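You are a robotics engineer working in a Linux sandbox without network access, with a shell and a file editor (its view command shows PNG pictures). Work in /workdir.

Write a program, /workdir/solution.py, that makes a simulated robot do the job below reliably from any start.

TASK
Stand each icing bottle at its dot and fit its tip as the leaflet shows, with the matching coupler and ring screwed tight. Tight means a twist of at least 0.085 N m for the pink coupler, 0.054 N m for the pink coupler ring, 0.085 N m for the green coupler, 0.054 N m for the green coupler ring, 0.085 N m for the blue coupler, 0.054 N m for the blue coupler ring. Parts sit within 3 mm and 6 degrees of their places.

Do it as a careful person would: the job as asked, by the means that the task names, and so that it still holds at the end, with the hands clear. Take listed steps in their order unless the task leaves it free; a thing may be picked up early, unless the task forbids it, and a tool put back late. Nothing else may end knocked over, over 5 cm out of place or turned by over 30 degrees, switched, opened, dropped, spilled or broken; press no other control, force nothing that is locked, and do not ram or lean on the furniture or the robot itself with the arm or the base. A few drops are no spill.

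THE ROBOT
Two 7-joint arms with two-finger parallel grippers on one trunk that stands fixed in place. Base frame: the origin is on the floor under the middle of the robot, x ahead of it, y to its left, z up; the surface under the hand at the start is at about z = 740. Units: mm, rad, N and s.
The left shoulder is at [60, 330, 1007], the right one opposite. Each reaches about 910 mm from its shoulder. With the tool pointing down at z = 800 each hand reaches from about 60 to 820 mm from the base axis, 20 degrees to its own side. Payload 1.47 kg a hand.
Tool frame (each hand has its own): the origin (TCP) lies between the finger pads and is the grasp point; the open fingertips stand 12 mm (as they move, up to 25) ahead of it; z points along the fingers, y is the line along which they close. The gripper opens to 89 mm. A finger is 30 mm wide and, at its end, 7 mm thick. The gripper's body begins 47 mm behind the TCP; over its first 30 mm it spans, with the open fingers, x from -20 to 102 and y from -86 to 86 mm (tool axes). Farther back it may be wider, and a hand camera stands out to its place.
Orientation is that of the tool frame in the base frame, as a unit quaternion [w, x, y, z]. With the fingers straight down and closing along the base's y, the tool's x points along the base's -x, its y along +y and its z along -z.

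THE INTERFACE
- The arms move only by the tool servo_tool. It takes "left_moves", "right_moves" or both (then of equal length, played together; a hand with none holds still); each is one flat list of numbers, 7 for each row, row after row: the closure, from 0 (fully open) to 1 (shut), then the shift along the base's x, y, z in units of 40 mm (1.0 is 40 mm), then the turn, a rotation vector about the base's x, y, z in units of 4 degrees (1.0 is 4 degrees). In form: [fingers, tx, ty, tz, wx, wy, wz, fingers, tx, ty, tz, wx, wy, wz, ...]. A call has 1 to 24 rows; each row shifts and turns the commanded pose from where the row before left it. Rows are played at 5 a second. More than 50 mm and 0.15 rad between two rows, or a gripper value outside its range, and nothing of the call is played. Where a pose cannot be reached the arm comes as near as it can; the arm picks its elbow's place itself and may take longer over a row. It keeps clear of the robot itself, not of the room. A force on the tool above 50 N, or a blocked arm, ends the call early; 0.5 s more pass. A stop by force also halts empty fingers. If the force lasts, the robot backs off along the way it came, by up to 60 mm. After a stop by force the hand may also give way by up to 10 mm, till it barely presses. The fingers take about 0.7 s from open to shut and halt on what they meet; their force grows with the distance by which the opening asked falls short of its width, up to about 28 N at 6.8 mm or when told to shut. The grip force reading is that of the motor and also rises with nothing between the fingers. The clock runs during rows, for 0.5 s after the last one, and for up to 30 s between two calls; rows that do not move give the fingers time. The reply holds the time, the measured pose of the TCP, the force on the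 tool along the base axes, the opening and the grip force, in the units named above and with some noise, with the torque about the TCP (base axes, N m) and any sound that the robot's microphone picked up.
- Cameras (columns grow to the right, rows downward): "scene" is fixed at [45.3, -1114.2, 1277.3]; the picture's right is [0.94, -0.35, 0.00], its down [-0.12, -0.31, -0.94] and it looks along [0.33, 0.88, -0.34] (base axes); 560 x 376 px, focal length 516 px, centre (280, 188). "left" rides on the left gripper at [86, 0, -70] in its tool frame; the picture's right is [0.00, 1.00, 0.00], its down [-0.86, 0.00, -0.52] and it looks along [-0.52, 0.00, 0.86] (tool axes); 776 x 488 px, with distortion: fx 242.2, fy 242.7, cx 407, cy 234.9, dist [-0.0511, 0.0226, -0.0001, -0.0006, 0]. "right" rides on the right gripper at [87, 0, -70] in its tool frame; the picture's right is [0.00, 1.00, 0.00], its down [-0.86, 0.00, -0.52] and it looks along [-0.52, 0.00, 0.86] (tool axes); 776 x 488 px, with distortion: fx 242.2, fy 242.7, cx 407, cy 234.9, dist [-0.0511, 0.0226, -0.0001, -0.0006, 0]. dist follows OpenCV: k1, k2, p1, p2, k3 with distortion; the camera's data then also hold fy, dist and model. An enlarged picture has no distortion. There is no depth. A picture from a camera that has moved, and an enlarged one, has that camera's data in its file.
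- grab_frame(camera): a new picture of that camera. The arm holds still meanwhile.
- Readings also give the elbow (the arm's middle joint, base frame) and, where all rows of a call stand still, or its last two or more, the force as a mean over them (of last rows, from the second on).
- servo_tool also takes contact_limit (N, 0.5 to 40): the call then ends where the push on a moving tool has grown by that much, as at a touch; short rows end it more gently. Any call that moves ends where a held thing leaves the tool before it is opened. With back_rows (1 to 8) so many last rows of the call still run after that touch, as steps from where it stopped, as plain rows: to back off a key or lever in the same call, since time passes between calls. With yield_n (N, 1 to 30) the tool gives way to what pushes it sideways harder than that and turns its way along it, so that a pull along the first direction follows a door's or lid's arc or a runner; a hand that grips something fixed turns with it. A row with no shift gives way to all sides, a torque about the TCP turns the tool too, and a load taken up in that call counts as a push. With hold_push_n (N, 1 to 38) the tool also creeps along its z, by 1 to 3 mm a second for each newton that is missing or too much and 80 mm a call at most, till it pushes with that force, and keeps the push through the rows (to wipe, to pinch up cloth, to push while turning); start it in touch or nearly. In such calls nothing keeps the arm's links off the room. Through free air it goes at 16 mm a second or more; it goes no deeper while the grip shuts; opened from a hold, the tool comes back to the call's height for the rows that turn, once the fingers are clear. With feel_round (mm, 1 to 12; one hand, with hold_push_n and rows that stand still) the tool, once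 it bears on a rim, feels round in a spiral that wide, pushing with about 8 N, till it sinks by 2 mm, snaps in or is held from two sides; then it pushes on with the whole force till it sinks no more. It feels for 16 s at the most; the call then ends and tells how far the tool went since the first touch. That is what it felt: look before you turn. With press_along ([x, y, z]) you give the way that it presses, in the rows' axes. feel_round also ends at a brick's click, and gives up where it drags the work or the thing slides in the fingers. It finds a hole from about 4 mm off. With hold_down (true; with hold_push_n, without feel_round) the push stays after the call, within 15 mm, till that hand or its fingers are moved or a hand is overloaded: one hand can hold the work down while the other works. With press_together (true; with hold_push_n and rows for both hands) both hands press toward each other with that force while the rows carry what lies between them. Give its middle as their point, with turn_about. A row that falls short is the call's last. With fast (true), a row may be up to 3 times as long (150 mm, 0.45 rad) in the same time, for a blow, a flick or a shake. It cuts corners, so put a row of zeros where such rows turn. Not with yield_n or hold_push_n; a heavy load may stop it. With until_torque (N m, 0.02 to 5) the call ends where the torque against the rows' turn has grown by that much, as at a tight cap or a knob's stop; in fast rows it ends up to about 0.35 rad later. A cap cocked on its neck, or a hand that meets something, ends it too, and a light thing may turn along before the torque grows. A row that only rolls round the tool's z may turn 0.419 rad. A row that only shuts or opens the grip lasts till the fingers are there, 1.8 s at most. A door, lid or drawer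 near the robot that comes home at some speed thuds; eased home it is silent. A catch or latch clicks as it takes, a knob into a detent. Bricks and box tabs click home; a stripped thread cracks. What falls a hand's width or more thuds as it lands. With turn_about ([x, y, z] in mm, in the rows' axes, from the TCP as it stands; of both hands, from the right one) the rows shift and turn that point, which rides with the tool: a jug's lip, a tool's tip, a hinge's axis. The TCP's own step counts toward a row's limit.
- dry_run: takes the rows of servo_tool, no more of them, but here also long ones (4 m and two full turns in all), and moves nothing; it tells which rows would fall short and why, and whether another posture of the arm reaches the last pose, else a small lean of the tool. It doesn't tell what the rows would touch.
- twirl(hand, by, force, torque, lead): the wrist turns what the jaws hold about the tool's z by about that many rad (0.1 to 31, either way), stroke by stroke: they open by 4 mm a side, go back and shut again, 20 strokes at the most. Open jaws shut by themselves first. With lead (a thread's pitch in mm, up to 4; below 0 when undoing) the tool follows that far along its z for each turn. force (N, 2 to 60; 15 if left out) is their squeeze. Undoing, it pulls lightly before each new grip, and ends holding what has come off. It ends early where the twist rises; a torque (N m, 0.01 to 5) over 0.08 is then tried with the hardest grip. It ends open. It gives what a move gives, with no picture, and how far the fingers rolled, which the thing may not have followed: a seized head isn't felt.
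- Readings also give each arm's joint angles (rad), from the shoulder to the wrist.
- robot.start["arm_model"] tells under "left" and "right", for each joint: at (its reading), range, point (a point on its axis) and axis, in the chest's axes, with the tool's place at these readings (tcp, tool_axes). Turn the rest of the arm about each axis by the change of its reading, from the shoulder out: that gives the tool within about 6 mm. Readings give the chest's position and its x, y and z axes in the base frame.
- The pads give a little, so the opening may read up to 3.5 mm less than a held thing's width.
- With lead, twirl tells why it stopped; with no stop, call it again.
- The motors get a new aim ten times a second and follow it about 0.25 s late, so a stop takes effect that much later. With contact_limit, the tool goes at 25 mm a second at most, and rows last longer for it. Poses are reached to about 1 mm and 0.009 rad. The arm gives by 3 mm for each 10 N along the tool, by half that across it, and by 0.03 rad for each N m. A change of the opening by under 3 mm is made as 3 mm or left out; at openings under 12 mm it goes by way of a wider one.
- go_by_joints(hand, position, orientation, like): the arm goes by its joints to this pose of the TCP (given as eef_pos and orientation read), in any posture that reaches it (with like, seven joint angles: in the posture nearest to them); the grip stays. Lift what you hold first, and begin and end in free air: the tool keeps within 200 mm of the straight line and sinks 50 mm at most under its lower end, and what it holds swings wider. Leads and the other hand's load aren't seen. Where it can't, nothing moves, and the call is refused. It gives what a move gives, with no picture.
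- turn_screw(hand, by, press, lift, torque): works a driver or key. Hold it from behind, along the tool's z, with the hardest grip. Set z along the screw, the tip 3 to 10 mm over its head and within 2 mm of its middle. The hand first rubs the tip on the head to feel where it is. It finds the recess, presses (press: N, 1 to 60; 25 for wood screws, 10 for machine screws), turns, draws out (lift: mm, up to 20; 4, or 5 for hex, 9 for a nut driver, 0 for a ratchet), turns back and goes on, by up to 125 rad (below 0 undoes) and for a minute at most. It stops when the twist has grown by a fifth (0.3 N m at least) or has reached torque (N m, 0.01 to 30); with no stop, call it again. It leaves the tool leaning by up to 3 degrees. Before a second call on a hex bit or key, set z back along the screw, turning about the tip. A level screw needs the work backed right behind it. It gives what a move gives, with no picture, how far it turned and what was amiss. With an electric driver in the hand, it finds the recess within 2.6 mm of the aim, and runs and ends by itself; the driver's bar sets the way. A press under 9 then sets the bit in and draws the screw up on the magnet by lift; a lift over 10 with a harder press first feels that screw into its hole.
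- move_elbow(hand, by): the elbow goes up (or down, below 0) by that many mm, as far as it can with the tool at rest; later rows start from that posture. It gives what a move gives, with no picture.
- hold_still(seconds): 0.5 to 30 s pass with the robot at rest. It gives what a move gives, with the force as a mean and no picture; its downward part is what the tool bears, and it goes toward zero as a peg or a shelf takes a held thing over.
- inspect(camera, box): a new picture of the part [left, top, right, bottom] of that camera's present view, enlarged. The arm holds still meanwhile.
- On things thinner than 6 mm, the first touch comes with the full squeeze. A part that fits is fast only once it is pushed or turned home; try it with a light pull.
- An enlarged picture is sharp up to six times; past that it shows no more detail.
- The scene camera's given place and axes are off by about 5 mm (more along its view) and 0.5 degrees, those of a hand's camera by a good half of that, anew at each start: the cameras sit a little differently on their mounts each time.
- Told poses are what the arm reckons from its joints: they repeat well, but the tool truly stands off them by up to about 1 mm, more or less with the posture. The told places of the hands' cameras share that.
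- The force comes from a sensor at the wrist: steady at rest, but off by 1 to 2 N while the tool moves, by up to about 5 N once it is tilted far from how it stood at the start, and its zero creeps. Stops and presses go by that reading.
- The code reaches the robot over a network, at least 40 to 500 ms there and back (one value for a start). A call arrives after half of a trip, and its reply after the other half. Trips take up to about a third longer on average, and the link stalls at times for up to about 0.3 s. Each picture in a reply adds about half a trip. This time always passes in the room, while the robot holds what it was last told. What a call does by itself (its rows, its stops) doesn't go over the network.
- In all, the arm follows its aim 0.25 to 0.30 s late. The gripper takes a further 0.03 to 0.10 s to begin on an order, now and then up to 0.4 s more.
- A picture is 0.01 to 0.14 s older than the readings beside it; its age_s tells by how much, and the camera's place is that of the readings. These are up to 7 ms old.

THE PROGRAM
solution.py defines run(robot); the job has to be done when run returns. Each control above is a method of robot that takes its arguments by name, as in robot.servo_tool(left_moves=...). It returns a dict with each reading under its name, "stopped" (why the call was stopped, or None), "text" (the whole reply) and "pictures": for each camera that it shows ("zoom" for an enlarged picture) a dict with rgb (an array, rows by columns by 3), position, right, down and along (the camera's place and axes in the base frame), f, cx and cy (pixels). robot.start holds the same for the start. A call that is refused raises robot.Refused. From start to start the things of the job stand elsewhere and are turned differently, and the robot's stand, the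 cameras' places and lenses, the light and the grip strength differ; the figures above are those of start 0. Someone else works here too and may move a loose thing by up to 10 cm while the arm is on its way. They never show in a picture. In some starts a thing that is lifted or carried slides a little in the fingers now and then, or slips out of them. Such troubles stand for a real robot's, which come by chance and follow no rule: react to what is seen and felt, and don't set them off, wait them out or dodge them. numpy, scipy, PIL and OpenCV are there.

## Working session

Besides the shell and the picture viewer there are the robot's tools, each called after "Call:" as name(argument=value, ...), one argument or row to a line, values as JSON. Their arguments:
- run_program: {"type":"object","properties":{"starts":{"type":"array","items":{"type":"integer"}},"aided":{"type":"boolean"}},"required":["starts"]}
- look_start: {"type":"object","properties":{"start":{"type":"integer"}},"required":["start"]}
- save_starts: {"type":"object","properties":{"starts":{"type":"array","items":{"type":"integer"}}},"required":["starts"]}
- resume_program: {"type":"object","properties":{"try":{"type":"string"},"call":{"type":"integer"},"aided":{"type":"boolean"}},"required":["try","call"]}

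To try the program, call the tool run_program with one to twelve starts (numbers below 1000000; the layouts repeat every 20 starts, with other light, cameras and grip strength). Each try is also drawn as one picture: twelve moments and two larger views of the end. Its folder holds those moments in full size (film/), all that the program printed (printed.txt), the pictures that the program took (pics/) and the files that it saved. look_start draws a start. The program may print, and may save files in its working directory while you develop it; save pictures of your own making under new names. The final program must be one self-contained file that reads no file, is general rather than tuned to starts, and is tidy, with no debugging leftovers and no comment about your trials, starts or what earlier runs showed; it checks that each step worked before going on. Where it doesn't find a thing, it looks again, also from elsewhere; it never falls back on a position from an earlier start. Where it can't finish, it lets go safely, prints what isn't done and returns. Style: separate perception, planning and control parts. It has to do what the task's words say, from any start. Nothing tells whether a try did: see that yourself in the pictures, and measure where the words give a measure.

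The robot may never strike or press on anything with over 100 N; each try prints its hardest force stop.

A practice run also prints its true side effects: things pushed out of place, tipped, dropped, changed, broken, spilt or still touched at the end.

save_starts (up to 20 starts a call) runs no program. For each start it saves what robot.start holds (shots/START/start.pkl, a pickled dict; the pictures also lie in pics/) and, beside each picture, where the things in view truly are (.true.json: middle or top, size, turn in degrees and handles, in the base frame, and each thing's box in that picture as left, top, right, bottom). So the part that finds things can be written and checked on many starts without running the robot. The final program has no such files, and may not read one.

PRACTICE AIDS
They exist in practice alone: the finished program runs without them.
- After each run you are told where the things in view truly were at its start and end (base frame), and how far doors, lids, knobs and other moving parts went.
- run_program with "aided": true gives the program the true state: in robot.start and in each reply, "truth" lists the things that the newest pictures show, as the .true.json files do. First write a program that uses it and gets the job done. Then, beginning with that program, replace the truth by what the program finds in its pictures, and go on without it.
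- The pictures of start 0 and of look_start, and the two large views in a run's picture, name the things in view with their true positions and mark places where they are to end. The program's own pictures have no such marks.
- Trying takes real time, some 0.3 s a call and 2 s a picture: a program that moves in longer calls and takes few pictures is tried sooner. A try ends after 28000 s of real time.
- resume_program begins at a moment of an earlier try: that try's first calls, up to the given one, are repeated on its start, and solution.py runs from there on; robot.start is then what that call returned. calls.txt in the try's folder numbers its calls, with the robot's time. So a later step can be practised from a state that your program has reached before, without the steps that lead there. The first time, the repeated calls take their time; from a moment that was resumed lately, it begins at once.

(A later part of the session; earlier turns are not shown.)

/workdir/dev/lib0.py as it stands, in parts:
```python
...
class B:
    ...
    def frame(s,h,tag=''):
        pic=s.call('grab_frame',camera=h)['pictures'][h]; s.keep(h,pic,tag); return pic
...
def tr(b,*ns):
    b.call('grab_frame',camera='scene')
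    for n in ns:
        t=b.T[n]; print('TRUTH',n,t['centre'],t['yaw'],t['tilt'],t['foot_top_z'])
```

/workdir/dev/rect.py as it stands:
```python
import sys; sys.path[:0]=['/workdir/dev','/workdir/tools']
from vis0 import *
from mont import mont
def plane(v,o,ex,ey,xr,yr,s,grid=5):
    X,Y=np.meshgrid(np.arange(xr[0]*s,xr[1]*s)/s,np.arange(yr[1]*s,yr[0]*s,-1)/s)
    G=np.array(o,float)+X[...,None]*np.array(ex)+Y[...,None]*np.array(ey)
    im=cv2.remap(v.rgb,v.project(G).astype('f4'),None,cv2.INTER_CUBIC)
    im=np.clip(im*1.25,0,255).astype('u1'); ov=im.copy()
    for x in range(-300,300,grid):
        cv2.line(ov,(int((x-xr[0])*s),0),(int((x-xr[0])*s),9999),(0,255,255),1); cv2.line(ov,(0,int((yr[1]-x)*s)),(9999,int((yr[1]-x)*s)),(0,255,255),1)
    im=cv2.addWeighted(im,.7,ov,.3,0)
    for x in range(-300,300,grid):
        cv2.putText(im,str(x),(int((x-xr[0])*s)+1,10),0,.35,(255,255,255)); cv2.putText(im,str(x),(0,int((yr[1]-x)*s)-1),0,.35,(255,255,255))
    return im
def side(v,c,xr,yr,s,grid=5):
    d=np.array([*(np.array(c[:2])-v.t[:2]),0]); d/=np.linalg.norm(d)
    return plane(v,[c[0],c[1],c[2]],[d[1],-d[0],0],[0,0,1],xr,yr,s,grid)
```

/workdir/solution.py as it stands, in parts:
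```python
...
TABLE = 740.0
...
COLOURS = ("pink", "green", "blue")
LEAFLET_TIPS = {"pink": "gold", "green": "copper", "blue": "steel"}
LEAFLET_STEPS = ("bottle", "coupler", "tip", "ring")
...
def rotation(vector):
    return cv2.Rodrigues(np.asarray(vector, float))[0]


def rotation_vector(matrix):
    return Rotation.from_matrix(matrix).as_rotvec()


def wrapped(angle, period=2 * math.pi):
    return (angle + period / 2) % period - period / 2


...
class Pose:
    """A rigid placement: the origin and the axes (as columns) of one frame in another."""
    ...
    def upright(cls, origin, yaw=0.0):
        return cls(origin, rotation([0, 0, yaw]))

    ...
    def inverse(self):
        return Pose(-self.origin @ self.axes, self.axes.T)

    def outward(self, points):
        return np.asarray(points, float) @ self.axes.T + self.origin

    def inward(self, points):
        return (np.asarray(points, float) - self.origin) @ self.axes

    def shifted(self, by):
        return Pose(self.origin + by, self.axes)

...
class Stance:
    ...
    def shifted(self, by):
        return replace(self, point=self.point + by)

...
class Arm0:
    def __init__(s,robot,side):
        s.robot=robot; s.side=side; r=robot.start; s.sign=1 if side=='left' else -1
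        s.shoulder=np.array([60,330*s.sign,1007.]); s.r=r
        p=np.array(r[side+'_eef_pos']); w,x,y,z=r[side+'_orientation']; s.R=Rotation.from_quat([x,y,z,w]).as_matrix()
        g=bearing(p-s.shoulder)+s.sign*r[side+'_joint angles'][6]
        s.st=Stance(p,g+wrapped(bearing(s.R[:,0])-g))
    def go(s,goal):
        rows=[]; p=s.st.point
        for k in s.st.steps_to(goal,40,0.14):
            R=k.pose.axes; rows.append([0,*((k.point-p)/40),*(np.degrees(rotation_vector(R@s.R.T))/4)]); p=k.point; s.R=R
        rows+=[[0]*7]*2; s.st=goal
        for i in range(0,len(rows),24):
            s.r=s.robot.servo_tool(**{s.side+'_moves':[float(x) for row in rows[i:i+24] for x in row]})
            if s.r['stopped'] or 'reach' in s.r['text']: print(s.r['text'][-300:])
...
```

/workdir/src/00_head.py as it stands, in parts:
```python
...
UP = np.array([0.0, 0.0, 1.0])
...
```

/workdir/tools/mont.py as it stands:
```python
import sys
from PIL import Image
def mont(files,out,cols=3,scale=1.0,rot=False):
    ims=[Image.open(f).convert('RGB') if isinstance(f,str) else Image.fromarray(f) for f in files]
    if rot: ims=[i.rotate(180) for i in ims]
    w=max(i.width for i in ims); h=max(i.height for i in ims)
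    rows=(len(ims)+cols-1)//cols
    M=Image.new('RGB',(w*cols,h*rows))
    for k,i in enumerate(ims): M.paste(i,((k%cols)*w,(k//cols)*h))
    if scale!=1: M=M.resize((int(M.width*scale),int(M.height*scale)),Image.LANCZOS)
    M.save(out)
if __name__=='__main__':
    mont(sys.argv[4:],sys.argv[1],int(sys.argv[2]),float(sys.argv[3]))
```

```bash
cd /workdir
cat > src/20_models.py <<'E'

# ======================================================================================
# Models of the parts, the stand and the hand
# ======================================================================================

class Solid:
    """A body made by sweeping a profile round its own z axis; z = 0 is its foot.

    A profile row is (height, half width, corner radius, sharp, paint). A corner radius of None
    makes the section round, `sharp` marks a visible edge, and `paint` is the look of the surface
    up to the next row. The rows run up the outside and then down the bore.
    """

    def __init__(self, rows):
        rows = [(z, half, half if corner is None else corner, sharp, paint) for z, half, corner, sharp, paint in rows]
        self.height = max(row[0] for row in rows)
        self.radius = max(row[1] for row in rows)
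        self.square = any(row[1] != row[2] for row in rows)
        top = next(i for i, row in enumerate(rows) if row[0] == self.height)
        self._outside = np.array([row[:3] for row in rows[:top + 1]], float).T
        self._bore = np.array([row[:2] for row in rows[:top:-1]], float).T
        self._build_mesh(self._divided(rows, self.height / 12 + 1))

    @staticmethod
    def _divided(rows, longest):
        divided = []
        for row, following in zip(rows, rows[1:] + rows[:1]):
            start, end = np.array(row[:3], float), np.array(following[:3], float)
            count = math.ceil(np.linalg.norm((end - start)[:2]) / longest)
            divided += [(*(start + (end - start) * i / count), row[3] and i == 0, row[4]) for i in range(count)]
        return divided

    def _section(self):
        """Corner offsets and outward directions of the vertices of one section."""
        if not self.square:
            angles = np.arange(48) * math.pi / 24
            return np.zeros((48, 2)), np.column_stack([np.cos(angles), np.sin(angles)])
        quarter = [(1 + 1j, np.exp(1j * a)) for a in np.linspace(0, math.pi / 2, 7)]
        quarter += [(x + 1j, 1j) for x in np.linspace(1, -1, 10)[1:-1]]
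        whole = np.concatenate([np.array(quarter) * 1j ** k for k in range(4)])
        return [np.column_stack([column.real, column.imag]) for column in whole.T]

    def _build_mesh(self, rows):
        z, half, corner, sharp, paint = (np.array(column) for column in zip(*rows))
        offsets, directions = self._section()
        flat = (half - corner)[:, None, None] * offsets + corner[:, None, None] * directions
        here = np.dstack([flat, np.repeat(z[:, None], len(offsets), 1)])
        beside, above = np.roll(here, -1, 1), np.roll(here, -1, 0)
        across = np.roll(beside, -1, 0)
        self.face_middles = ((here + beside + above + across) / 4).reshape(-1, 3)
        self.face_areas = np.cross(across - here, above - beside).reshape(-1, 3) / 2
        self.face_paints = np.repeat(paint, len(offsets))
        faces = np.arange(len(self.face_middles)).reshape(here.shape[:2])
        self._edge_middles = np.concatenate([here + beside, here + above]).reshape(-1, 3) / 2
        self._edge_spans = np.concatenate([beside - here, above - here]).reshape(-1, 3)
        self._edge_faces = np.array([np.tile(faces.ravel(), 2),
                                     np.concatenate([np.roll(faces, 1, 0), np.roll(faces, 1, 1)]).ravel()])
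        self._edge_sharp = np.concatenate([np.repeat(sharp, len(offsets)), np.zeros(faces.size, bool)])
        self.hull = here[:int(np.argmax(z)) + 1, ::3].reshape(-1, 3)

    def contains(self, points):
        z = points[..., 2]
        half, corner = (np.interp(z, self._outside[0], row) for row in self._outside[1:])
        beyond = np.maximum(np.abs(points[..., :2]) - (half - corner)[..., None], 0)
        within = np.hypot(beyond[..., 0], beyond[..., 1]) < corner - 0.15
        solid = np.hypot(points[..., 0], points[..., 1]) > np.interp(z, *self._bore) + 0.15
        return within & solid & (z > 0.1) & (z < self.height - 0.1)

    def hides(self, points, eye):
        """Which points (in the body's frame) the body hides from the eye."""
        middle, size = UP * self.height / 2, math.hypot(self.radius, self.height / 2)
        rays = eye - points
        rays /= np.linalg.norm(rays, axis=1, keepdims=True)
        nearest = np.sum((middle - points) * rays, axis=1)
        near = np.linalg.norm(points + rays * nearest[:, None] - middle, axis=1) < size
        first, last = np.maximum(nearest[near] - size, 0.6), np.maximum(nearest[near] + size, 0.6)
        depths = first[:, None] + (last - first)[:, None] * np.linspace(0, 1, 24) ** 1.5
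        hidden = np.zeros(len(points), bool)
        hidden[near] = self.contains(points[near, None] + rays[near, None] * depths[..., None]).any(1)
        return hidden

    def _facing(self, eye):
        rays = eye - self.face_middles
        return np.sum(rays * self.face_areas, axis=1) / np.linalg.norm(rays, axis=1)

    def edges(self, eye):
        """Middles and spans of the outline and the sharp edges that face the eye."""
        front = (self._facing(eye) > 0)[self._edge_faces]
        shown = (front[0] != front[1]) | (self._edge_sharp & front[0])
        shown &= np.abs(self._edge_spans).sum(1) > 0.05
        return self._edge_middles[shown], self._edge_spans[shown]

    def faces(self, eye, count):
        """Points and paints of the painted surface, spread evenly over what faces the eye."""
        total = np.cumsum(np.maximum(self._facing(eye), 0) * (self.face_paints != ""))
        chosen = np.searchsorted(total, (np.arange(count) + 0.5) / count * total[-1])
        return self.face_middles[chosen], self.face_paints[chosen]


def bottle_solid(paint):
    return Solid([(0, 20.5, 5.5, False, paint), (1.5, 22, 7, False, paint), (64, 22, 7, True, "white"),
                  (72, 22, 7, False, "white"), (76, 19.5, 9, False, "white"), (80, 13, None, False, "white"),
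                  (92, 13, None, False, "white"), (94, 12.8, None, True, "white"), (94, 10.9, None, True, ""),
                  (80, 10.9, None, False, ""), (79, 0, None, False, ""), (0, 0, None, False, "")])


def coupler_solid(paint):
    return Solid([(0, 17.7, None, True, paint), (14.8, 17.7, None, False, paint), (16, 17, None, True, paint),
                  (16.01, 10.1, None, False, paint), (25, 10.1, None, False, paint), (25.01, 7.3, None, False, paint),
                  (35, 5.8, None, True, paint), (35, 4.3, None, True, ""), (13, 4.3, None, False, ""),
                  (12.9, 13.7, None, False, ""), (0, 13.7, None, True, paint)])


def ring_solid(paint):
    return Solid([(0, 14.8, None, True, paint), (11.8, 14.8, None, False, paint), (13, 14.2, None, True, paint),
                  (13, 9.6, None, True, ""), (10, 9.6, None, False, ""), (9.9, 10.8, None, False, ""),
                  (0, 10.8, None, True, paint)])


def tip_solid(paint):
    rows = [(0, 10.5, None, True, paint), (1.2, 10.5, None, False, paint), (1.21, 9.15, None, False, paint),
            (11, 9.15, None, False, paint)]
    if paint == "steel":
        rows += [(34, 2.8, None, True, paint), (34, 2.2, None, True, "")]
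    else:
        rows += [(27, 6.2, None, None, ""), (27, 5.7, None, None, "")]
    return Solid(rows + [(11, 8.6, None, False, ""), (0, 8.6, None, True, paint)])

E
python - <<'E'
import sys,pickle,numpy as np
sys.path[:0]=['dev','tools']
from rect import *
L=pickle.load(open('runs/007_start0/log.pkl','rb'))
fl=np.array([2.17,-2.58,2.23,-.0026,-.0014,.0066])
mont([L[i]['pic']['rgb'] for i in (1,2,3)]+[pickle.load(open('runs/006_start0/log.pkl','rb'))[36]['pic']['rgb']],'view/a.png',2,1.0)
E
```

```text
(no output)
```

View /workdir/view/a.png

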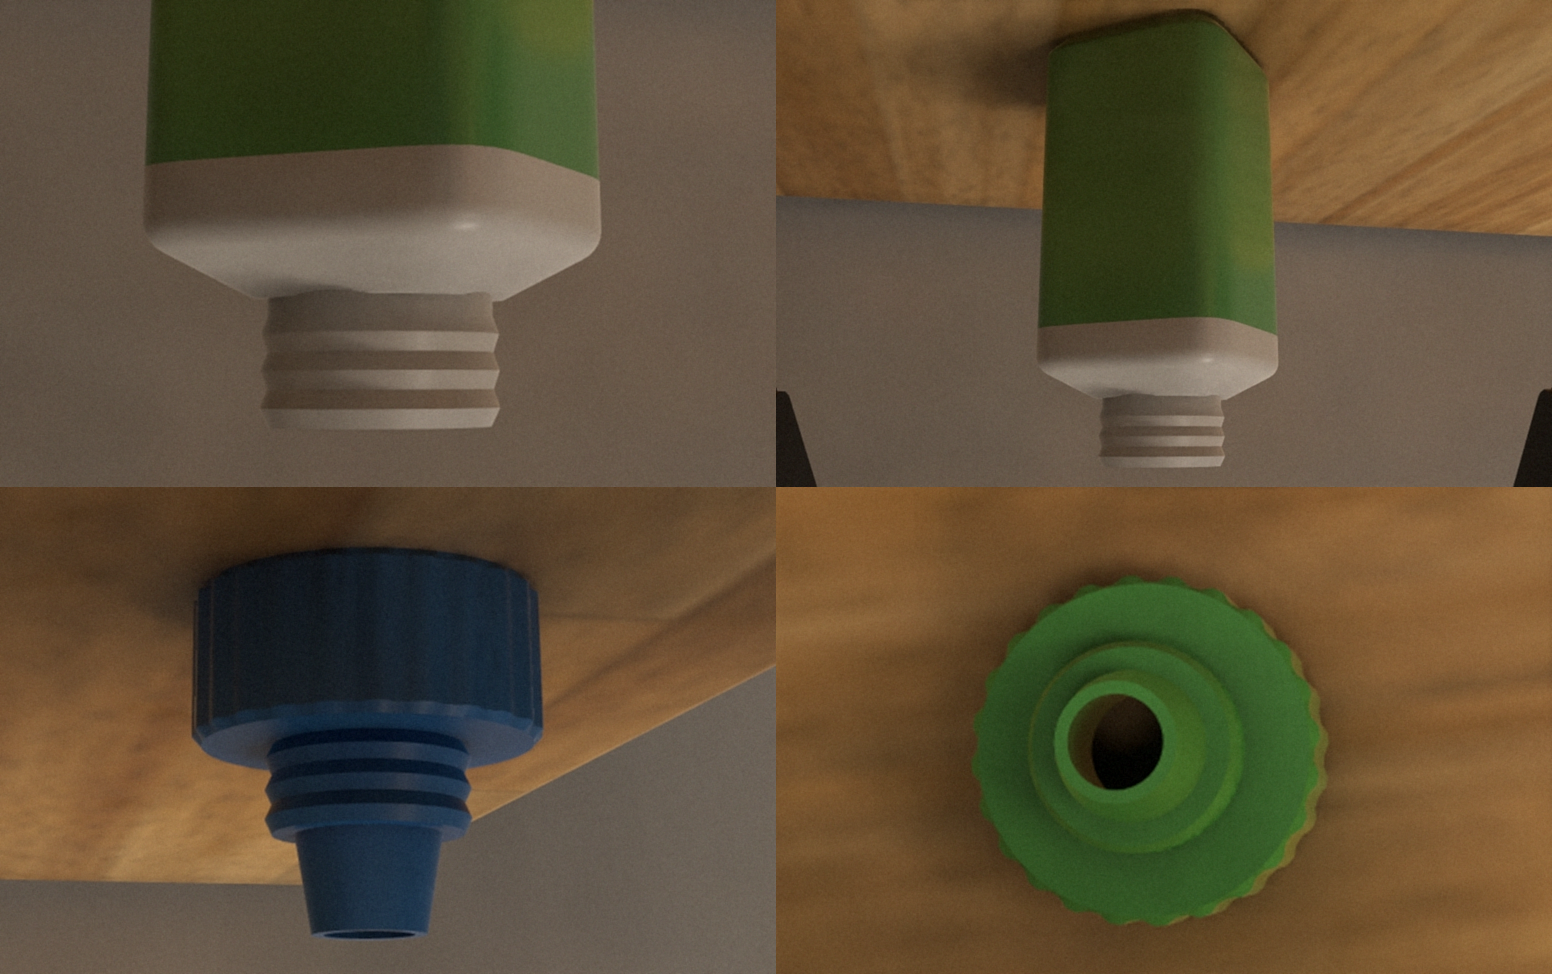

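```bash
cd /workdir; cat > src/20_models.py <<'E'

# ======================================================================================
# Models of the parts, the stand and the hand
# ======================================================================================

class Solid:
    """A body made by sweeping a profile round its own z axis; z = 0 is its foot.

    A profile row is (height, half width, corner radius, edge, paint). A corner radius of None
    makes the section round. The edge at that row is SHARP (always seen), SMOOTH (seen as an
    outline) or RAGGED (of no use), and `paint` is the look of the surface up to the next row.
    The rows run up the outside and then down the bore.
    """
    RAGGED, SMOOTH, SHARP = range(3)

    def __init__(self, rows):
        rows = [(z, half, half if corner is None else corner, edge, paint) for z, half, corner, edge, paint in rows]
        self.height = max(row[0] for row in rows)
        self.radius = max(row[1] for row in rows)
        self.square = any(row[1] != row[2] for row in rows)
        top = next(i for i, row in enumerate(rows) if row[0] == self.height)
        self._outside = np.array([row[:3] for row in rows[:top + 1]], float).T
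        self._bore = np.array([row[:2] for row in rows[:top:-1]], float).T
        self._build_mesh(self._divided(rows, self.height / 20 + 1.5))

    def _divided(self, rows, longest):
        divided = []
        for row, following in zip(rows, rows[1:] + rows[:1]):
            start, end = np.array(row[:3], float), np.array(following[:3], float)
            count = math.ceil(np.linalg.norm((end - start)[:2]) / longest) if row[4] else 1
            divided += [(*(start + (end - start) * i / count), self.SMOOTH if i else row[3], row[4])
                        for i in range(count)]
        return divided

    def _section(self):
        """Corner offsets and outward directions of the vertices of one section."""
        if not self.square:
            angles = np.arange(48) * math.pi / 24
            return np.zeros((48, 2)), np.column_stack([np.cos(angles), np.sin(angles)])
        quarter = [(1 + 1j, np.exp(1j * a)) for a in np.linspace(0, math.pi / 2, 9)]
        quarter += [(x + 1j, 1j) for x in np.linspace(1, -1, 10)[1:-1]]
        whole = np.concatenate([np.array(quarter) * 1j ** k for k in range(4)])
        return [np.column_stack([column.real, column.imag]) for column in whole.T]

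    def _build_mesh(self, rows):
        z, half, corner, edge, paint = (np.array(column) for column in zip(*rows))
        offsets, directions = self._section()
        flat = (half - corner)[:, None, None] * offsets + corner[:, None, None] * directions
        here = np.dstack([flat, np.repeat(z[:, None], len(offsets), 1)])
        beside, above = np.roll(here, -1, 1), np.roll(here, -1, 0)
        across = np.roll(beside, -1, 0)
        self._middles = ((here + beside + above + across) / 4).reshape(-1, 3)
        self._areas = np.cross(across - here, above - beside).reshape(-1, 3) / 2
        self._paints = np.repeat(paint, len(offsets))
        faces = np.arange(len(self._middles)).reshape(here.shape[:2])
        self._edge_middles = np.concatenate([here + beside, here + above]).reshape(-1, 3) / 2
        self._edge_spans = np.concatenate([beside - here, above - here]).reshape(-1, 3)
        self._edge_faces = np.array([np.tile(faces.ravel(), 2),
                                     np.concatenate([np.roll(faces, 1, 0), np.roll(faces, 1, 1)]).ravel()])
        self._edge_kinds = np.concatenate([np.repeat(edge, len(offsets)),
                                           np.where(self._paints == "", self.RAGGED, self.SMOOTH)])
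        self._edge_kinds[np.abs(self._edge_spans).sum(1) < 0.05] = self.RAGGED
        self.skin = here[:int(np.argmax(z)) + 1, ::3].reshape(-1, 3)

    def contains(self, points):
        z = points[..., 2]
        half, corner = (np.interp(z, self._outside[0], row) for row in self._outside[1:])
        beyond = np.maximum(np.abs(points[..., :2]) - (half - corner)[..., None], 0)
        within = np.hypot(beyond[..., 0], beyond[..., 1]) < corner - 0.15
        filled = np.hypot(points[..., 0], points[..., 1]) > np.interp(z, *self._bore) + 0.1
        return within & filled & (z > 0.1) & (z < self.height - 0.1)

    def hides(self, points, eye):
        """Which of the points, given in the body's frame, the body hides from the eye."""
        middle, size = UP * self.height / 2, math.hypot(self.radius, self.height / 2) + 2
        rays = eye - points
        rays /= np.linalg.norm(rays, axis=1, keepdims=True)
        nearest = np.sum((middle - points) * rays, axis=1)
        near = np.linalg.norm(points + rays * nearest[:, None] - middle, axis=1) < size
        first, last = np.maximum(nearest[near] - size, 0.5), np.maximum(nearest[near] + size, 0.5)
        depths = first[:, None] + (last - first)[:, None] * np.linspace(0, 1, 28) ** 1.6
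        hidden = np.zeros(len(points), bool)
        hidden[near] = self.contains(points[near, None] + rays[near, None] * depths[..., None]).any(1)
        return hidden

    def _facing(self, eye):
        rays = eye - self._middles
        return np.sum(rays * self._areas, axis=1) / (np.linalg.norm(rays, axis=1) + 1e-9)

    def edges(self, eye):
        """Middles and spans of the outline and of the sharp edges that face the eye."""
        front = (self._facing(eye) > 0)[self._edge_faces]
        outline = (front[0] != front[1]) & (self._edge_kinds != self.RAGGED)
        shown = outline | (front[0] & (self._edge_kinds == self.SHARP))
        return self._edge_middles[shown], self._edge_spans[shown]

    def faces(self, eye):
        """Points and paints spread evenly over the painted surface that faces the eye."""
        total = np.cumsum(np.maximum(self._facing(eye), 0) * (self._paints != ""))
        chosen = np.searchsorted(total, (np.arange(120) * 0.618034) % 1 * total[-1] + 1e-9)
        return self._middles[chosen], self._paints[chosen]


def bottle_solid(paint):
    sharp, smooth, ragged = Solid.SHARP, Solid.SMOOTH, Solid.RAGGED
    return Solid([(0, 20.5, 5.5, smooth, paint), (1.5, 22, 7, smooth, paint), (64, 22, 7, sharp, "white"),
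                  (72.5, 22, 7, smooth, "white"), (74, 21, 7, smooth, "white"), (80, 13.1, None, smooth, "white"),
                  (92, 13.3, None, smooth, "white"), (94, 12.7, None, sharp, "white"), (94, 10.9, None, sharp, ""),
                  (81, 10.9, None, ragged, paint), (80.9, 0, None, ragged, ""), (0, 0, None, ragged, "")])


def coupler_solid(paint):
    sharp, smooth, ragged = Solid.SHARP, Solid.SMOOTH, Solid.RAGGED
    return Solid([(0, 17.0, None, smooth, paint), (1, 17.7, None, smooth, paint), (14.8, 17.7, None, smooth, paint),
                  (16, 17, None, smooth, paint), (16.01, 10.1, None, ragged, paint), (23.5, 10.3, None, smooth, paint),
                  (25, 9.7, None, smooth, paint), (25.01, 7.3, None, ragged, paint), (35, 5.8, None, sharp, paint),
                  (35, 4.3, None, sharp, ""), (13, 4.3, None, ragged, ""), (12.9, 13.7, None, ragged, ""),
                  (0, 13.7, None, sharp, paint)])


def ring_solid(paint):
    sharp, smooth, ragged = Solid.SHARP, Solid.SMOOTH, Solid.RAGGED
    return Solid([(0, 14.2, None, smooth, paint), (1, 14.8, None, smooth, paint), (11.8, 14.8, None, smooth, paint),
                  (13, 14.2, None, sharp, paint), (13, 9.6, None, sharp, ""), (10, 9.6, None, ragged, ""),
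                  (9.9, 10.8, None, ragged, ""), (0, 10.8, None, sharp, paint)])


def tip_solid(paint):
    sharp, smooth, ragged = Solid.SHARP, Solid.SMOOTH, Solid.RAGGED
    rows = [(0, 10.5, None, smooth, paint), (1.2, 10.5, None, smooth, paint), (1.21, 9.15, None, ragged, paint),
            (11, 9.15, None, smooth, paint)]
    if paint == "steel":
        rows += [(34, 2.8, None, sharp, paint), (34, 2.2, None, sharp, "")]
    else:
        rows += [(26, 6.3, None, ragged, ""), (34, 5.4, None, ragged, ""), (34, 4.9, None, ragged, "")]
    return Solid(rows + [(11, 8.6, None, ragged, ""), (0, 8.6, None, sharp, paint)])


def outline_of(corners, spacing):
    """Middles and spans of short pieces along a closed polygon."""
    middles, spans = [], []
    for start, end in zip(corners, np.roll(corners, -1, 0)):
        count = math.ceil(np.linalg.norm(end - start) / spacing)
        middles += [start + (end - start) * (i + 0.5) / count for i in range(count)]
        spans += [(end - start) / count] * count
    return np.array(middles), np.array(spans)


class StandBody:
    """The block with three square pockets in a row and a coloured dot beside each."""
    HALF = np.array([130.0, 50.0])
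    TOP, FLOOR, PITCH = 36.0, 6.0, 85.0
    POCKET_Y, POCKET_HALF, DOT_Y, DOT_RADIUS = 10.0, 23.8, -33.0, 9.0

    def __init__(self, colours):
        self.places = dict(zip(colours, (-self.PITCH, 0.0, self.PITCH)))
        square = np.array([[1, 1], [-1, 1], [-1, -1], [1, -1]])
        circle = np.array([[math.cos(a), math.sin(a)] for a in np.arange(24) * math.pi / 12])
        shapes = [square * self.HALF]
        for x in self.places.values():
            shapes += [square * self.POCKET_HALF + [x, self.POCKET_Y], circle * self.DOT_RADIUS + [x, self.DOT_Y]]
        pieces = [outline_of(np.column_stack([shape, np.full(len(shape), self.TOP)]), 6) for shape in shapes]
        self._edges = [np.concatenate(column) for column in zip(*pieces)]
        self._dots = np.array([[x + dx, self.DOT_Y + dy, self.TOP] for x in self.places.values()
                               for dx, dy in circle[::3] * 5])
        self._paints = np.repeat(list(self.places), 8)
        self.skin = np.array([[x, y, z] for x in np.linspace(-130, 130, 27) for y in np.linspace(-50, 50, 11)
                              for z in (0, 18, 36) if z == 36 or abs(x) == 130 or abs(y) == 50], float)

    def pocket(self, colour):
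        return np.array([self.places[colour], self.POCKET_Y, self.FLOOR])

    def hides(self, points, eye):
        share = (self.TOP - points[:, 2:]) / (eye[2] - points[:, 2:])
        x, y = (points + (eye - points) * share)[:, :2].T
        on_block = (np.abs(x) < self.HALF[0]) & (np.abs(y) < self.HALF[1])
        in_pocket = np.maximum(np.abs(wrapped(x, self.PITCH)), np.abs(y - self.POCKET_Y)) < self.POCKET_HALF
        return (points[:, 2] < self.TOP - 1) & on_block & ~in_pocket

    def edges(self, eye):
        return self._edges

    def faces(self, eye):
        return self._dots, self._paints


def fingertip_reach(width):
    """How far the fingertips stand ahead of the TCP; they swing on 55 mm links."""
    return math.sqrt(55 ** 2 - (width / 2 - 9) ** 2) - 30.04


def hand_boxes(width):
    """The hand as boxes (low corner, high corner) in the tool frame."""
    tip, inner = fingertip_reach(width), width / 2
    finger = [((-16, inner, tip - 12), (16, inner + 7, tip)),
              ((-16, inner, tip - 32), (16, inner + 13, tip - 12)),
              ((-16, inner, tip - 44), (16, inner + 27, tip - 32)),
              ((-16, inner + 4, tip - 75), (16, inner + 42, tip - 44))]
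    mirrored = [((lo[0], -hi[1], lo[2]), (hi[0], -lo[1], hi[2])) for lo, hi in finger]
    body = [((-20, -60, -62), (20, 60, -47)), ((-38, -62, -150), (38, 62, -62)),
            ((-62, -18, -135), (-38, 18, -90)), ((-48, -48, -300), (48, 48, -150))]
    camera = [((66, -22, -108), (118, 22, -56)), ((38, -22, -140), (100, 22, -100))]
    return np.array(finger + mirrored + body + camera, float)

E
cat > src/30_views.py <<'E'

# ======================================================================================
# Perception: pictures, camera calibration and the fitting of models to pictures
# ======================================================================================

WOOD_CHROMA = np.array([0.24, 0.44], np.float32)


def ramp(value, low, high):
    return np.clip((value - low) / (high - low), 0, 1)


PAINTS = {  # how much a pixel looks like each paint, from log(R/G), log(G/B) and brightness
    "pink": lambda a, b, light: ramp(a, 0.3, 0.45) * ramp(a - b, 0.25, 0.5),
    "green": lambda a, b, light: ramp(-a, 0.0, 0.2) * ramp(b, 0.25, 0.45),
    "blue": lambda a, b, light: ramp(-a, 0.05, 0.25) * ramp(-b, -0.1, 0.1),
    "gold": lambda a, b, light: ramp(b, 0.7, 0.95) * ramp(a, 0.2, 0.35) * ramp(b - a, 0.2, 0.4),
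    "copper": lambda a, b, light: ramp(a, 0.45, 0.6) * ramp(b, 0.35, 0.55) * ramp(a - b, -0.4, -0.2),
    "steel": lambda a, b, light: ramp(-b, -0.45, -0.2) * ramp(-np.abs(a - 0.1), -0.25, -0.15),
    "white": lambda a, b, light: ramp(-np.abs(b - 0.05), -0.3, -0.2) * ramp(-np.abs(a - 0.05), -0.25, -0.15),
    "wood": lambda a, b, light: ramp(-np.abs(a - 0.27), -0.25, -0.2) * ramp(b, 0.2, 0.26) * ramp(light, 3.6, 3.8),
}


def camera_pose(picture):
    u, _, vt = np.linalg.svd(np.column_stack([picture["right"], picture["down"], picture["along"]]))
    return Pose(picture["position"], u @ vt)


class Camera:
    """A hand camera: its told mount, the correction to that mount, and its colour cast."""

    def __init__(self, picture, hand):
        self.mount = hand.inverse() @ camera_pose(picture)
        self.correction = Pose()
        self.cast = np.zeros(2, np.float32)
        self.size = np.array(picture["rgb"].shape[1::-1])
        self.focal = np.array([picture["f"], picture["fy"]])
        self.centre = np.array([picture["cx"], picture["cy"]]) - 0.5
        self.distortion = np.array(picture["dist"], float)
        self.matrix = np.array([[self.focal[0], 0, self.centre[0]], [0, self.focal[1], self.centre[1]], [0, 0, 1]])
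        self.straighten = cv2.initUndistortRectifyMap(self.matrix, self.distortion, None, self.matrix,
                                                      tuple(self.size), cv2.CV_32FC1)

    def box_around(self, hand, points):
        """The part of the picture, taken from this pose of the hand, that holds the points."""
        local = (hand @ self.mount @ self.correction).inward(points)
        local[:, 2] = np.maximum(local[:, 2], 20)
        pixels = cv2.projectPoints(local, np.zeros(3), np.zeros(3), self.matrix, self.distortion)[0][:, 0]
        half = self.size / 2 * np.clip(np.max(np.ptp(pixels, axis=0) / self.size), 1 / 5, 0.98)
        middle = np.clip((pixels.min(0) + pixels.max(0)) / 2, half + 1, self.size - half - 1)
        return [int(v) for v in (*(middle - half), *(middle + half))]


class View:
    """One picture of a hand camera, as a pinhole picture with a known pose."""

    def __init__(self, picture, camera, width):
        self.camera = camera
        self.told = camera_pose(picture)
        self.hand = self.told @ camera.mount.inverse()
        self.focal = np.array([picture["f"], picture.get("fy", picture["f"])])
        self.centre = np.array([picture["cx"], picture["cy"]]) - 0.5
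        self.rgb = picture["rgb"]
        if "dist" in picture:
            self.rgb = cv2.remap(self.rgb, *camera.straighten, cv2.INTER_CUBIC, borderMode=cv2.BORDER_REPLICATE)
        self.size = np.array(self.rgb.shape[1::-1])
        self._fingers = hand_boxes(width)[:10]
        self._cache = {}

    @property
    def pose(self):
        return self.told @ self.camera.correction

    def project(self, points):
        local = self.pose.inward(points)
        return local[..., :2] / np.maximum(local[..., 2:], 1e-3) * self.focal + self.centre

    def rays(self, pixels):
        flat = (pixels - self.centre) / self.focal
        return np.concatenate([flat, np.ones_like(flat[..., :1])], -1)

    def pixels_per_mm(self, point):
        return self.focal[0] / max(self.pose.inward(point)[2], 20)

    def sample(self, image, points):
        pixels = np.clip(self.project(points), -10, 5000).astype(np.float32)
        return cv2.remap(image, pixels, None, cv2.INTER_LINEAR)

    def behind_hand(self, points):
        eye = self.hand.inward(self.pose.origin)
        rays = (self.hand.inward(points) - eye)[:, None, None]
        crossings = (self._fingers - eye) / np.where(np.abs(rays) < 1e-6, 1e-6, rays)
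        enter, leave = crossings.min(2).max(2), crossings.max(2).min(2)
        return ((enter < np.minimum(leave, 1)) & (leave > 0)).any(1)

    def shows(self, points, things):
        """Which points are in the picture and hidden neither by the hand nor by the things."""
        pixels = self.project(points)
        shown = np.all((pixels > 3) & (pixels < self.size - 4), axis=1) & ~self.behind_hand(points)
        for body, pose in things:
            if shown.any():
                shown[shown] = ~body.hides(pose.inward(points[shown]), pose.inward(self.pose.origin))
        return shown

    def _cached(self, key, make):
        if key not in self._cache:
            self._cache[key] = make()
        return self._cache[key]

    def clear(self):
        """A mask of the pixels that the hand does not cover."""
        def make():
            pixels = np.stack(np.meshgrid(*(np.arange(3, n, 6.0) for n in self.size)), -1)
            covered = self.behind_hand(self.pose.outward(self.rays(pixels).reshape(-1, 3) * 500))
            covered = cv2.dilate(covered.reshape(pixels.shape[:2]).astype(np.float32), np.ones((3, 3)))
            return 1 - cv2.resize(covered, tuple(self.size), interpolation=cv2.INTER_NEAREST)
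        return self._cached("clear", make)

    def channels(self, blur):
        """Log(R/G), log(G/B) and log brightness, smoothed by `blur` pixels."""
        red, green, blue = cv2.split(np.log(cv2.GaussianBlur(self.rgb.astype(np.float32), (0, 0), blur) + 6))
        return red - green - self.camera.cast[0], green - blue - self.camera.cast[1], (red + green + blue) / 3

    def paint(self, name):
        return self._cached(name, lambda: PAINTS[name](*self.channels(0.8)) * self.clear())

    def contrast(self, blur):
        """The products (xx, xy, yy) of the gradients, scaled so that any clear edge peaks near 1."""
        def make():
            tensor = 0
            for channel, weight in zip(self.channels(blur), (1.5, 1.0, 0.7)):
                dx, dy = (cv2.Scharr(channel, -1, *order, scale=weight * blur / 12.8) for order in ((1, 0), (0, 1)))
                tensor = tensor + cv2.merge([dx * dx, dx * dy, dy * dy])
            strongest = cv2.dilate(tensor[..., 0] + tensor[..., 2], np.ones((2 * round(blur * 1.2) + 1,) * 2))
            return tensor / (strongest + 0.08 ** 2)[..., None]
        return self._cached(blur, make)


def level_colours(camera, views):
    """Set the camera's colour cast so that the table top has its usual colour."""
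    camera.cast = np.zeros(2, np.float32)
    chroma = []
    for view in views:
        a, b, light = (channel[::4, ::4] for channel in view.channels(1.0))
        wooden = (a > 0.05) & (a < 0.6) & (b > 0.24) & (b < 1) & (light > 4) & (view.clear()[::4, ::4] > 0)
        chroma.append(np.column_stack([a[wooden], b[wooden]]))
    camera.cast = (np.median(np.concatenate(chroma), axis=0) - WOOD_CHROMA).astype(np.float32)


def level_grid(low, high, spacing, z):
    x, y = np.meshgrid(np.arange(low[0], high[0], spacing), np.arange(low[1], high[1], spacing), indexing="ij")
    return np.dstack([x, y, np.full(x.shape, z)])


def grain_matches(views, reach):
    """Patches of the table's grain found in two views: the views, both rays and a weight matrix."""
    middle = np.mean([view.pose.origin for view in views], axis=0)
    grid = level_grid(middle - 420, middle + 420, 1.0, TABLE)
    half, margin, tops = 22, 60, []
    for view in views:
        grain = view.sample(view.channels(0.6)[2], grid)
        steep = np.linalg.norm(grid - view.pose.origin, axis=2) < 1.7 * (view.pose.origin[2] - TABLE)
        usable = ((view.sample(view.paint("wood"), grid) > 0.3) & steep).astype(np.uint8)
        tops.append((cv2.GaussianBlur(grain, (0, 0), 1.0) - cv2.GaussianBlur(grain, (0, 0), 5),
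                     cv2.erode(cv2.medianBlur(usable, 5), np.ones((57, 57)), borderValue=0)))
    matches = []
    for (i, (first, first_usable)), (j, (second, second_usable)) in itertools.combinations(enumerate(tops), 2):
        cells = np.argwhere((first_usable & second_usable)[margin:-margin:30, margin:-margin:30]) * 30 + margin
        for x, y in cells:
            wide = half + reach
            scores = cv2.matchTemplate(second[x - wide:x + wide + 1, y - wide:y + wide + 1],
                                       first[x - half:x + half + 1, y - half:y + half + 1], cv2.TM_CCOEFF_NORMED)
            _, best, _, (v, u) = cv2.minMaxLoc(scores)
            if best < 0.6 or min(u, v) == 0 or max(u, v) == 2 * reach:
                continue
            s = scores[u - 1:u + 2, v - 1:v + 2].astype(float)
            twist = (s[2, 0] + s[0, 2] - s[2, 2] - s[0, 0]) / 4
            curve = np.array([[2 * s[1, 1] - s[0, 1] - s[2, 1], twist], [twist, 2 * s[1, 1] - s[1, 0] - s[1, 2]]])
            if np.linalg.eigvalsh(curve)[0] < 1e-3:
                continue
            shift = np.linalg.solve(curve, [(s[2, 1] - s[0, 1]) / 2, (s[1, 2] - s[1, 0]) / 2]) + [u - reach, v - reach]
            matches.append((i, j, views[i].rays(views[i].project(grid[x, y])),
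                            views[j].rays(views[j].project(grid[x, y] + [*shift, 0])),
                            np.linalg.cholesky(curve / (1.02 - best)).T))
    return matches


def calibrate(camera, views):
    """Correct the camera's mount so that all views agree on the grain of the table top."""
    told_axes = np.array([view.told.axes for view in views])
    told_origins = np.array([view.told.origin for view in views])
    scale = np.concatenate([[5] * 3, [0.01] * 3, np.tile([0.15] * 3 + [0.0006] * 3, len(views))])
    unknowns = np.zeros(len(scale))

    def misfit(values, first, second, first_rays, second_rays, weights):
        mount, play = (values * scale)[:6], (values * scale)[6:].reshape(-1, 6)
        axes = Rotation.from_rotvec(play[:, 3:]).as_matrix() @ told_axes @ rotation(mount[3:])
        origins = told_origins + told_axes @ mount[:3] + play[:, :3]

        def on_table(index, rays):
            rays = np.einsum("nij,nj->ni", axes[index], rays)
            return origins[index, :2] + rays[:, :2] * (TABLE - origins[index, 2:]) / rays[:, 2:]

        gaps = np.einsum("nij,nj->ni", weights, on_table(first, first_rays) - on_table(second, second_rays)) / 0.15
        return np.concatenate([0.5 * (np.sign(gaps) * np.sqrt(np.log1p(gaps ** 2))).ravel(), values])

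    for reach in (16, 4):
        matches = grain_matches(views, reach)
        if len(matches) < 20:
            return False
        columns = [np.array(column) for column in zip(*matches)]
        unknowns = least_squares(misfit, unknowns, args=columns, max_nfev=40).x
        camera.correction = Pose(unknowns[:3] * scale[:3], rotation(unknowns[3:6] * scale[3:6]))
    return True

E
cat > src/32_fit.py <<'E'

@dataclass
class Match:
    """A body laid over pictures, with the shares of its edges and of its paint that they bear out."""
    pose: Pose
    edges: float = 0.0
    paint: float = 0.0
    seen: float = 0.0

    @property
    def score(self):
        return self.edges + self.paint


def edge_probes(view, body, pose, others):
    """The body's visible edge points with their normals and lengths in the picture."""
    middles, spans = body.edges(pose.inward(view.pose.origin))
    middles, spans = pose.outward(middles), spans @ pose.axes.T
    shown = view.shows(middles, [(body, pose), *others])
    middles, spans = middles[shown], spans[shown]
    along = view.project(middles + spans / 2) - view.project(middles - spans / 2)
    lengths = np.linalg.norm(along, axis=1) + 1e-9
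    return middles, along[:, ::-1] * [1, -1] / lengths[:, None], lengths


def edge_strength(tensors, normals):
    x, y = normals[..., 0], normals[..., 1]
    return tensors[..., 0] * x * x + 2 * tensors[..., 1] * x * y + tensors[..., 2] * y * y


def blur_for(pixels):
    return 0.8 * 2 ** int(np.clip(round(math.log2(pixels / 0.8)), 0, 3))


def best_shift(views, body, pose, shifts, coarseness, others):
    """Try the body at each shift from the pose and return the best match."""
    edges, paint, length, area, seen = np.zeros(len(shifts)), np.zeros(len(shifts)), 1e-9, 1e-9, 0.0
    for view in views:
        points, paints = body.faces(pose.inward(view.pose.origin))
        points = pose.outward(points)
        shown = view.shows(points, [(body, pose), *others])
        if shown.mean() < 0.15:
            continue
        scale = view.pixels_per_mm(pose.origin)
        for name in set(paints[shown]):
            paint += scale * view.sample(view.paint(name), points[shown & (paints == name)] + shifts[:, None]).sum(1)
        area += scale * shown.sum()
        seen += shown.mean()
        points, normals, lengths = edge_probes(view, body, pose, others)
        if len(points):
            tensors = view.sample(view.contrast(blur_for(coarseness * scale)), points + shifts[:, None])
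            edges += edge_strength(tensors, normals) @ lengths
            length += lengths.sum()
    best = int(np.argmax(edges / length + paint / area))
    return Match(pose.shifted(shifts[best]), edges[best] / length, paint[best] / area, seen)


def sweep(views, body, poses, axes, reach, others=()):
    """The best match among the poses, each shifted by up to `reach` along the given axes."""
    step = max(reach) / 6
    spans = [np.arange(-round(r / step), round(r / step) + 1) * step for r in reach]
    shifts = np.array(list(itertools.product(*spans))) @ axes.T
    return max((best_shift(views, body, pose, shifts, 0.6 * step, others) for pose in poses), key=lambda m: m.score)


def edge_gaps(view, points, normals, reach):
    """How far (pixels, along the normals) the nearest clear edges lie from the points, and their strength."""
    blur = blur_for(reach / 4)
    steps = np.linspace(-reach - 2 * blur, reach + 2 * blur, 33)
    pixels = view.project(points)[:, None] + normals[:, None] * steps[:, None]
    tensors = cv2.remap(view.contrast(blur), pixels.astype(np.float32), None, cv2.INTER_CUBIC)
    strength = edge_strength(tensors, normals[:, None])
    before, here, after = strength[:, :-2], strength[:, 1:-1], strength[:, 2:]
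    peaks = np.where((here > before) & (here >= after), here, 0) * np.exp(-(steps[1:-1] / (reach + blur)) ** 2)
    best = (np.arange(len(points)), np.argmax(peaks, axis=1))
    between = (after - before)[best] / np.maximum(2 * (2 * here - before - after)[best], 1e-6)
    return steps[1:-1][best[1]] + np.clip(between, -0.5, 0.5) * (steps[1] - steps[0]), peaks[best]


def refine(views, body, pose, frame, spread, others=(), reach=2.0):
    """Pull the body's edges onto those of the pictures.

    The body moves along and about the axes of `frame`; `spread` says for each of these six
    motions how far it may be expected to go.
    """
    spread, motion, start = np.array(spread, float), np.zeros(6), pose
    for window in reach * np.array([1, 0.8, 0.6, 0.4, 0.3, 0.2]):
        normal, pull = np.eye(6), -motion
        for view in views:
            points, normals, lengths = edge_probes(view, body, pose, others)
            if len(points) < 5:
                continue
            scale = view.pixels_per_mm(pose.origin)
            tolerance = max(window * scale, 1.2)
            gaps, strength = edge_gaps(view, points, normals, tolerance)
            ways = np.concatenate([np.broadcast_to(frame.axes.T[:, None], (3, len(points), 3)),
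                                   np.cross(frame.axes.T[:, None], points - frame.origin)])
            slopes = np.sum((view.project(points + ways * 1e-3) - view.project(points)) * normals, -1).T * 1e3 * spread
            weights = strength / (1 + (2 * gaps / tolerance) ** 2) * lengths / (6 * scale * (0.3 + 0.1 * scale) ** 2)
            normal += slopes.T @ (slopes * weights[:, None])
            pull = pull + slopes.T @ (gaps * weights)
        motion = motion + np.linalg.solve(normal, pull)
        pose = frame @ Pose(motion[:3] * spread[:3], rotation(motion[3:] * spread[3:])) @ frame.inverse() @ start
    return best_shift(views, body, pose, np.zeros((1, 3)), 0.3, others)

E
cat > tools/build.py <<'E'
import sys,glob
def build(extra=(),out='/workdir/solution.py'):
    s=''.join(open(f).read() for f in sorted(glob.glob('/workdir/src/*.py'))).rstrip()+'\n'
    for f in extra: s+='\n\n'+open(f).read()
    open(out,'w').write(s)
if __name__=='__main__': build(sys.argv[1:])
E
cat > tools/dv.py <<'E'
import sys,pickle,glob,time,re
sys.path[:0]=['/workdir/tools','/workdir/dev']
from build import build
build(out='/workdir/dev/sol.py')
from sol import *
from mont import mont
np.set_printoptions(suppress=True,precision=2,linewidth=170)
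def tool_pose(r,side):
    w,x,y,z=r[side+'_orientation']; return Pose(r[side+'_eef_pos'],Rotation.from_quat([x,y,z,w]).as_matrix())
def overlay(view,things,boxes=False,gain=1.3,others=()):
    im=np.ascontiguousarray(np.clip(view.rgb*gain,0,255).astype('u1'))
    for body,pose in things:
        p,n,l=edge_probes(view,body,pose,others)
        for q,nn,ll in zip(view.project(p),n,l):
            t=np.array([nn[1],-nn[0]])*ll*.25
            cv2.line(im,tuple(((q-t)*16).astype(int)),tuple(((q+t)*16).astype(int)),(255,255,0),1,cv2.LINE_AA,4)
    if boxes:
        c=view.clear(); im[cv2.morphologyEx(c,cv2.MORPH_GRADIENT,np.ones((2,2)))>0]=(0,255,255)
    return im
TN={'gold':'gold star tip','copper':'copper leaf tip','steel':'steel round tip'}
def tname(kind,colour):
    return {'bottle':f'{colour} icing bottle','coupler':f'{colour} coupler','ring':f'{colour} coupler ring','tip':TN[LEAFLET_TIPS[colour]]}[kind]
SOL={(k,c):globals()[k+'_solid'](LEAFLET_TIPS[c] if k=='tip' else c) for k in LEAFLET_STEPS for c in COLOURS}
def tpose(t): return Pose.upright([*t['centre'][:2],t['foot_top_z'][0]],math.radians(t['yaw']))
def survey_logs(): return sorted(glob.glob('/workdir/runs/01[1-4]_start3*/log.pkl'),key=lambda f:f.split('start')[1])
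def load_survey(f,cal=True):
    S,L=pickle.load(open(f,'rb')); T={}
    for t in S['truth']: T[t['name']]=t
    for e in L:
        for t in e['reply']['truth']: T[t['name']]=t
    cams={s:Camera(S['pictures'][s],tool_pose(S,s)) for s in ('left','right')}
    V={s:[View(e['pic'],cams[s],88.9) for e in L if e['side']==s] for s in cams}
    import os; cf=f.replace('log.pkl','cal.pkl')
    for s in cams: level_colours(cams[s],V[s])
    if cal:
        if os.path.exists(cf):
            for s,(o,a) in pickle.load(open(cf,'rb')).items(): cams[s].correction=Pose(o,a)
        else:
            for s in cams: assert calibrate(cams[s],V[s])
            pickle.dump({s:(c.correction.origin,c.correction.axes) for s,c in cams.items()},open(cf,'wb'))
    return S,cams,V,T
E
cat > dev/t1.py <<'E'
import sys; sys.path.insert(0,'/workdir/tools')
from dv import *
for f in survey_logs():
    t=time.time(); S,cams,V,T=load_survey(f,False)
    out=[]
    for s in cams:
        c=cams[s]; calibrate(c,V[s]); a=c.correction; n=len(grain_matches(V[s],4))
        res=[]
        for sub in (V[s][0::2],V[s][1::2]):
            c.correction=Pose(); calibrate(c,sub); P=np.array([0,0,120.]); res.append(np.linalg.norm(c.correction.outward(P)-a.outward(P)))
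        c.correction=a
        out.append(f'{s} {a.origin} {rotation_vector(a.axes)*1000} n{n} halves {np.array(res)} cast {c.cast}')
    pickle.dump({s:(c.correction.origin,c.correction.axes) for s,c in cams.items()},open(f.replace('log.pkl','cal.pkl'),'wb'))
    print(f[-12:-8],' | '.join(out),round(time.time()-t,1),flush=True)
E
python dev/t1.py
```

```text
t300 left [ 0.18  0.94 -1.33] [-5.34 -1.11  0.6 ] n628 halves [1.38 0.49] cast [-0.01 -0.04] | right [ 1.57 -0.11  0.09] [-0.27 -7.88 -3.2 ] n1055 halves [0.81 0.74] cast [ 0.02 -0.02] 11.7
t301 left [ 1.76  0.9  -6.18] [7.62 1.92 0.9 ] n852 halves [0.56 1.29] cast [0.04 0.03] | right [-0.32  0.46 -1.7 ] [ 1.48  4.36 -4.04] n635 halves [0.4  0.75] cast [0.03 0.01] 11.2
t302 left [-3.72 -0.83  3.44] [ 1.3  -8.14 -0.32] n774 halves [0.52 0.9 ] cast [ 0.   -0.02] | right [ 0.87  0.86 -1.01] [ 1.63 -1.51  0.95] n577 halves [1.71 0.94] cast [-0.05 -0.06] 11.1
t303 left [ 2.48 -0.27 -0.61] [-0.62  2.77  1.15] n924 halves [0.9  2.04] cast [0.02 0.02] | right [ 1.34 -1.73  4.2 ] [ 1.53 -4.85 -3.64] n594 halves [1.26 1.12] cast [ 0.01 -0.  ] 11.1
t304 left [-1.4  -0.2   0.71] [ 1.05 -1.26 -4.75] n309 halves [1.41 3.47] cast [0.02 0.03] | right [2.18 0.18 6.74] [-0.29  3.32 -6.24] n604 halves [0.32 0.92] cast [-0.    0.01] 10.4
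t305 left [-1.77 -2.   -1.82] [-3.15 -0.49  5.69] n815 halves [0.35 1.09] cast [0.04 0.07] | right [-1.56  1.65  4.88] [ 0.91  3.53 -1.22] n565 halves [0.59 0.56] cast [0.03 0.05] 9.9
t306 left [0.46 1.37 1.55] [ 3.47 -7.96  1.09] n802 halves [0.37 0.21] cast [-0.02 -0.02] | right [-1.54  0.44 -4.34] [ 1.03  1.6  -0.18] n563 halves [1.73 1.61] cast [-0.02 -0.02] 11.0
t307 left [ 2.51 -4.07  1.06] [-0.09 -4.75  3.85] n341 halves [0.22 0.64] cast [0.02 0.  ] | right [ 2.98 -0.14 -0.14] [2.59 2.42 2.84] n544 halves [0.4  0.66] cast [-0.02 -0.02] 9.4
t308 left [1.71 0.48 0.22] [-1.35 -2.3  -4.01] n976 halves [0.13 0.17] cast [-0.01 -0.01] | right [-2.47 -1.96 -2.35] [-3.71  5.54  3.54] n518 halves [0.75 0.12] cast [0.05 0.01] 10.8
t309 left [-2.25 -0.16 -3.51] [ 0.4  -0.25  1.51] n749 halves [0.1  0.29] cast [0.08 0.07] | right [ 0.23 -2.19 -2.74] [-3.59 -1.83 -2.4 ] n559 halves [0.27 0.68] cast [-0.02  0.02] 10.5
t310 left [-1.73  0.4   1.97] [ 5.93 -0.44  4.24] n490 halves [0.17 0.96] cast [0.03 0.05] | right [-1.98 -1.42 -0.08] [1.65 6.63 7.55] n653 halves [0.19 0.85] cast [0.01 0.05] 10.3
t311 left [ 2.4  -0.21 -2.  ] [ 3.87  2.06 -5.91] n776 halves [0.31 0.29] cast [0.06 0.05] | right [-0.02  1.76 -3.82] [-4.07 -2.8   2.38] n845 halves [0.13 0.58] cast [0.02 0.02] 11.4
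t312 left [2.31 0.56 4.64] [ 3.13 -5.56 -5.73] n627 halves [0.13 1.22] cast [-0.    0.06] | right [ 1.24  1.36 -3.05] [ 1.26 -5.06  1.35] n817 halves [1.04 0.63] cast [-0.    0.05] 10.0
t313 left [0.03 0.6  2.34] [-4.93  1.66 -0.95] n666 halves [0.66 0.56] cast [-0.02 -0.05] | right [-1.    0.67  2.56] [ 2.5   2.38 -2.63] n928 halves [0.37 2.2 ] cast [-0.02 -0.05] 11.5
t314 left [1.97 2.18 0.56] [-1.71  0.47 -0.92] n997 halves [0.24 0.25] cast [0.05 0.03] | right [ 1.58 -1.89  6.6 ] [-4.7   0.99 -4.2 ] n517 halves [0.24 0.54] cast [0.04 0.01] 10.9
t315 left [-2.02  1.46 -5.39] [ 0.96  1.28 -1.8 ] n518 halves [0.2  0.51] cast [0.01 0.  ] | right [1.1  0.25 0.71] [2.34 2.8  1.51] n1113 halves [0.61 0.39] cast [-0. -0.] 11.2
t316 left [1.7  1.21 0.61] [ 5.63 -0.29  1.38] n516 halves [0.07 0.29] cast [0.03 0.06] | right [ 0.45  2.62 -2.52] [-2.68  0.07 -3.16] n507 halves [0.51 0.63] cast [-0.02  0.  ] 10.3
t317 left [3.48 3.87 6.45] [ 1.76 -2.93  4.73] n998 halves [0.7 0.4] cast [ 0.01 -0.01] | right [ 2.29 -1.3   2.89] [-4.12 -2.37 -0.69] n377 halves [2.37 1.  ] cast [ 0.03 -0.02] 10.3
t318 left [ 0.59 -3.57  0.06] [-1.81 -5.77  4.49] n895 halves [1.31 1.15] cast [-0.06 -0.05] | right [ 0.74 -0.96 -0.61] [ 5.04 -0.33 -0.47] n559 halves [0.29 1.1 ] cast [-0.07 -0.06] 10.6
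t319 left [2.01 1.7  3.04] [-3.95  1.86  1.08] n505 halves [0.66 1.46] cast [-0.01  0.01] | right [-0.09  3.18  4.9 ] [ 2.19  0.19 -3.5 ] n856 halves [0.16 0.59] cast [-0.02  0.02] 10.8
```

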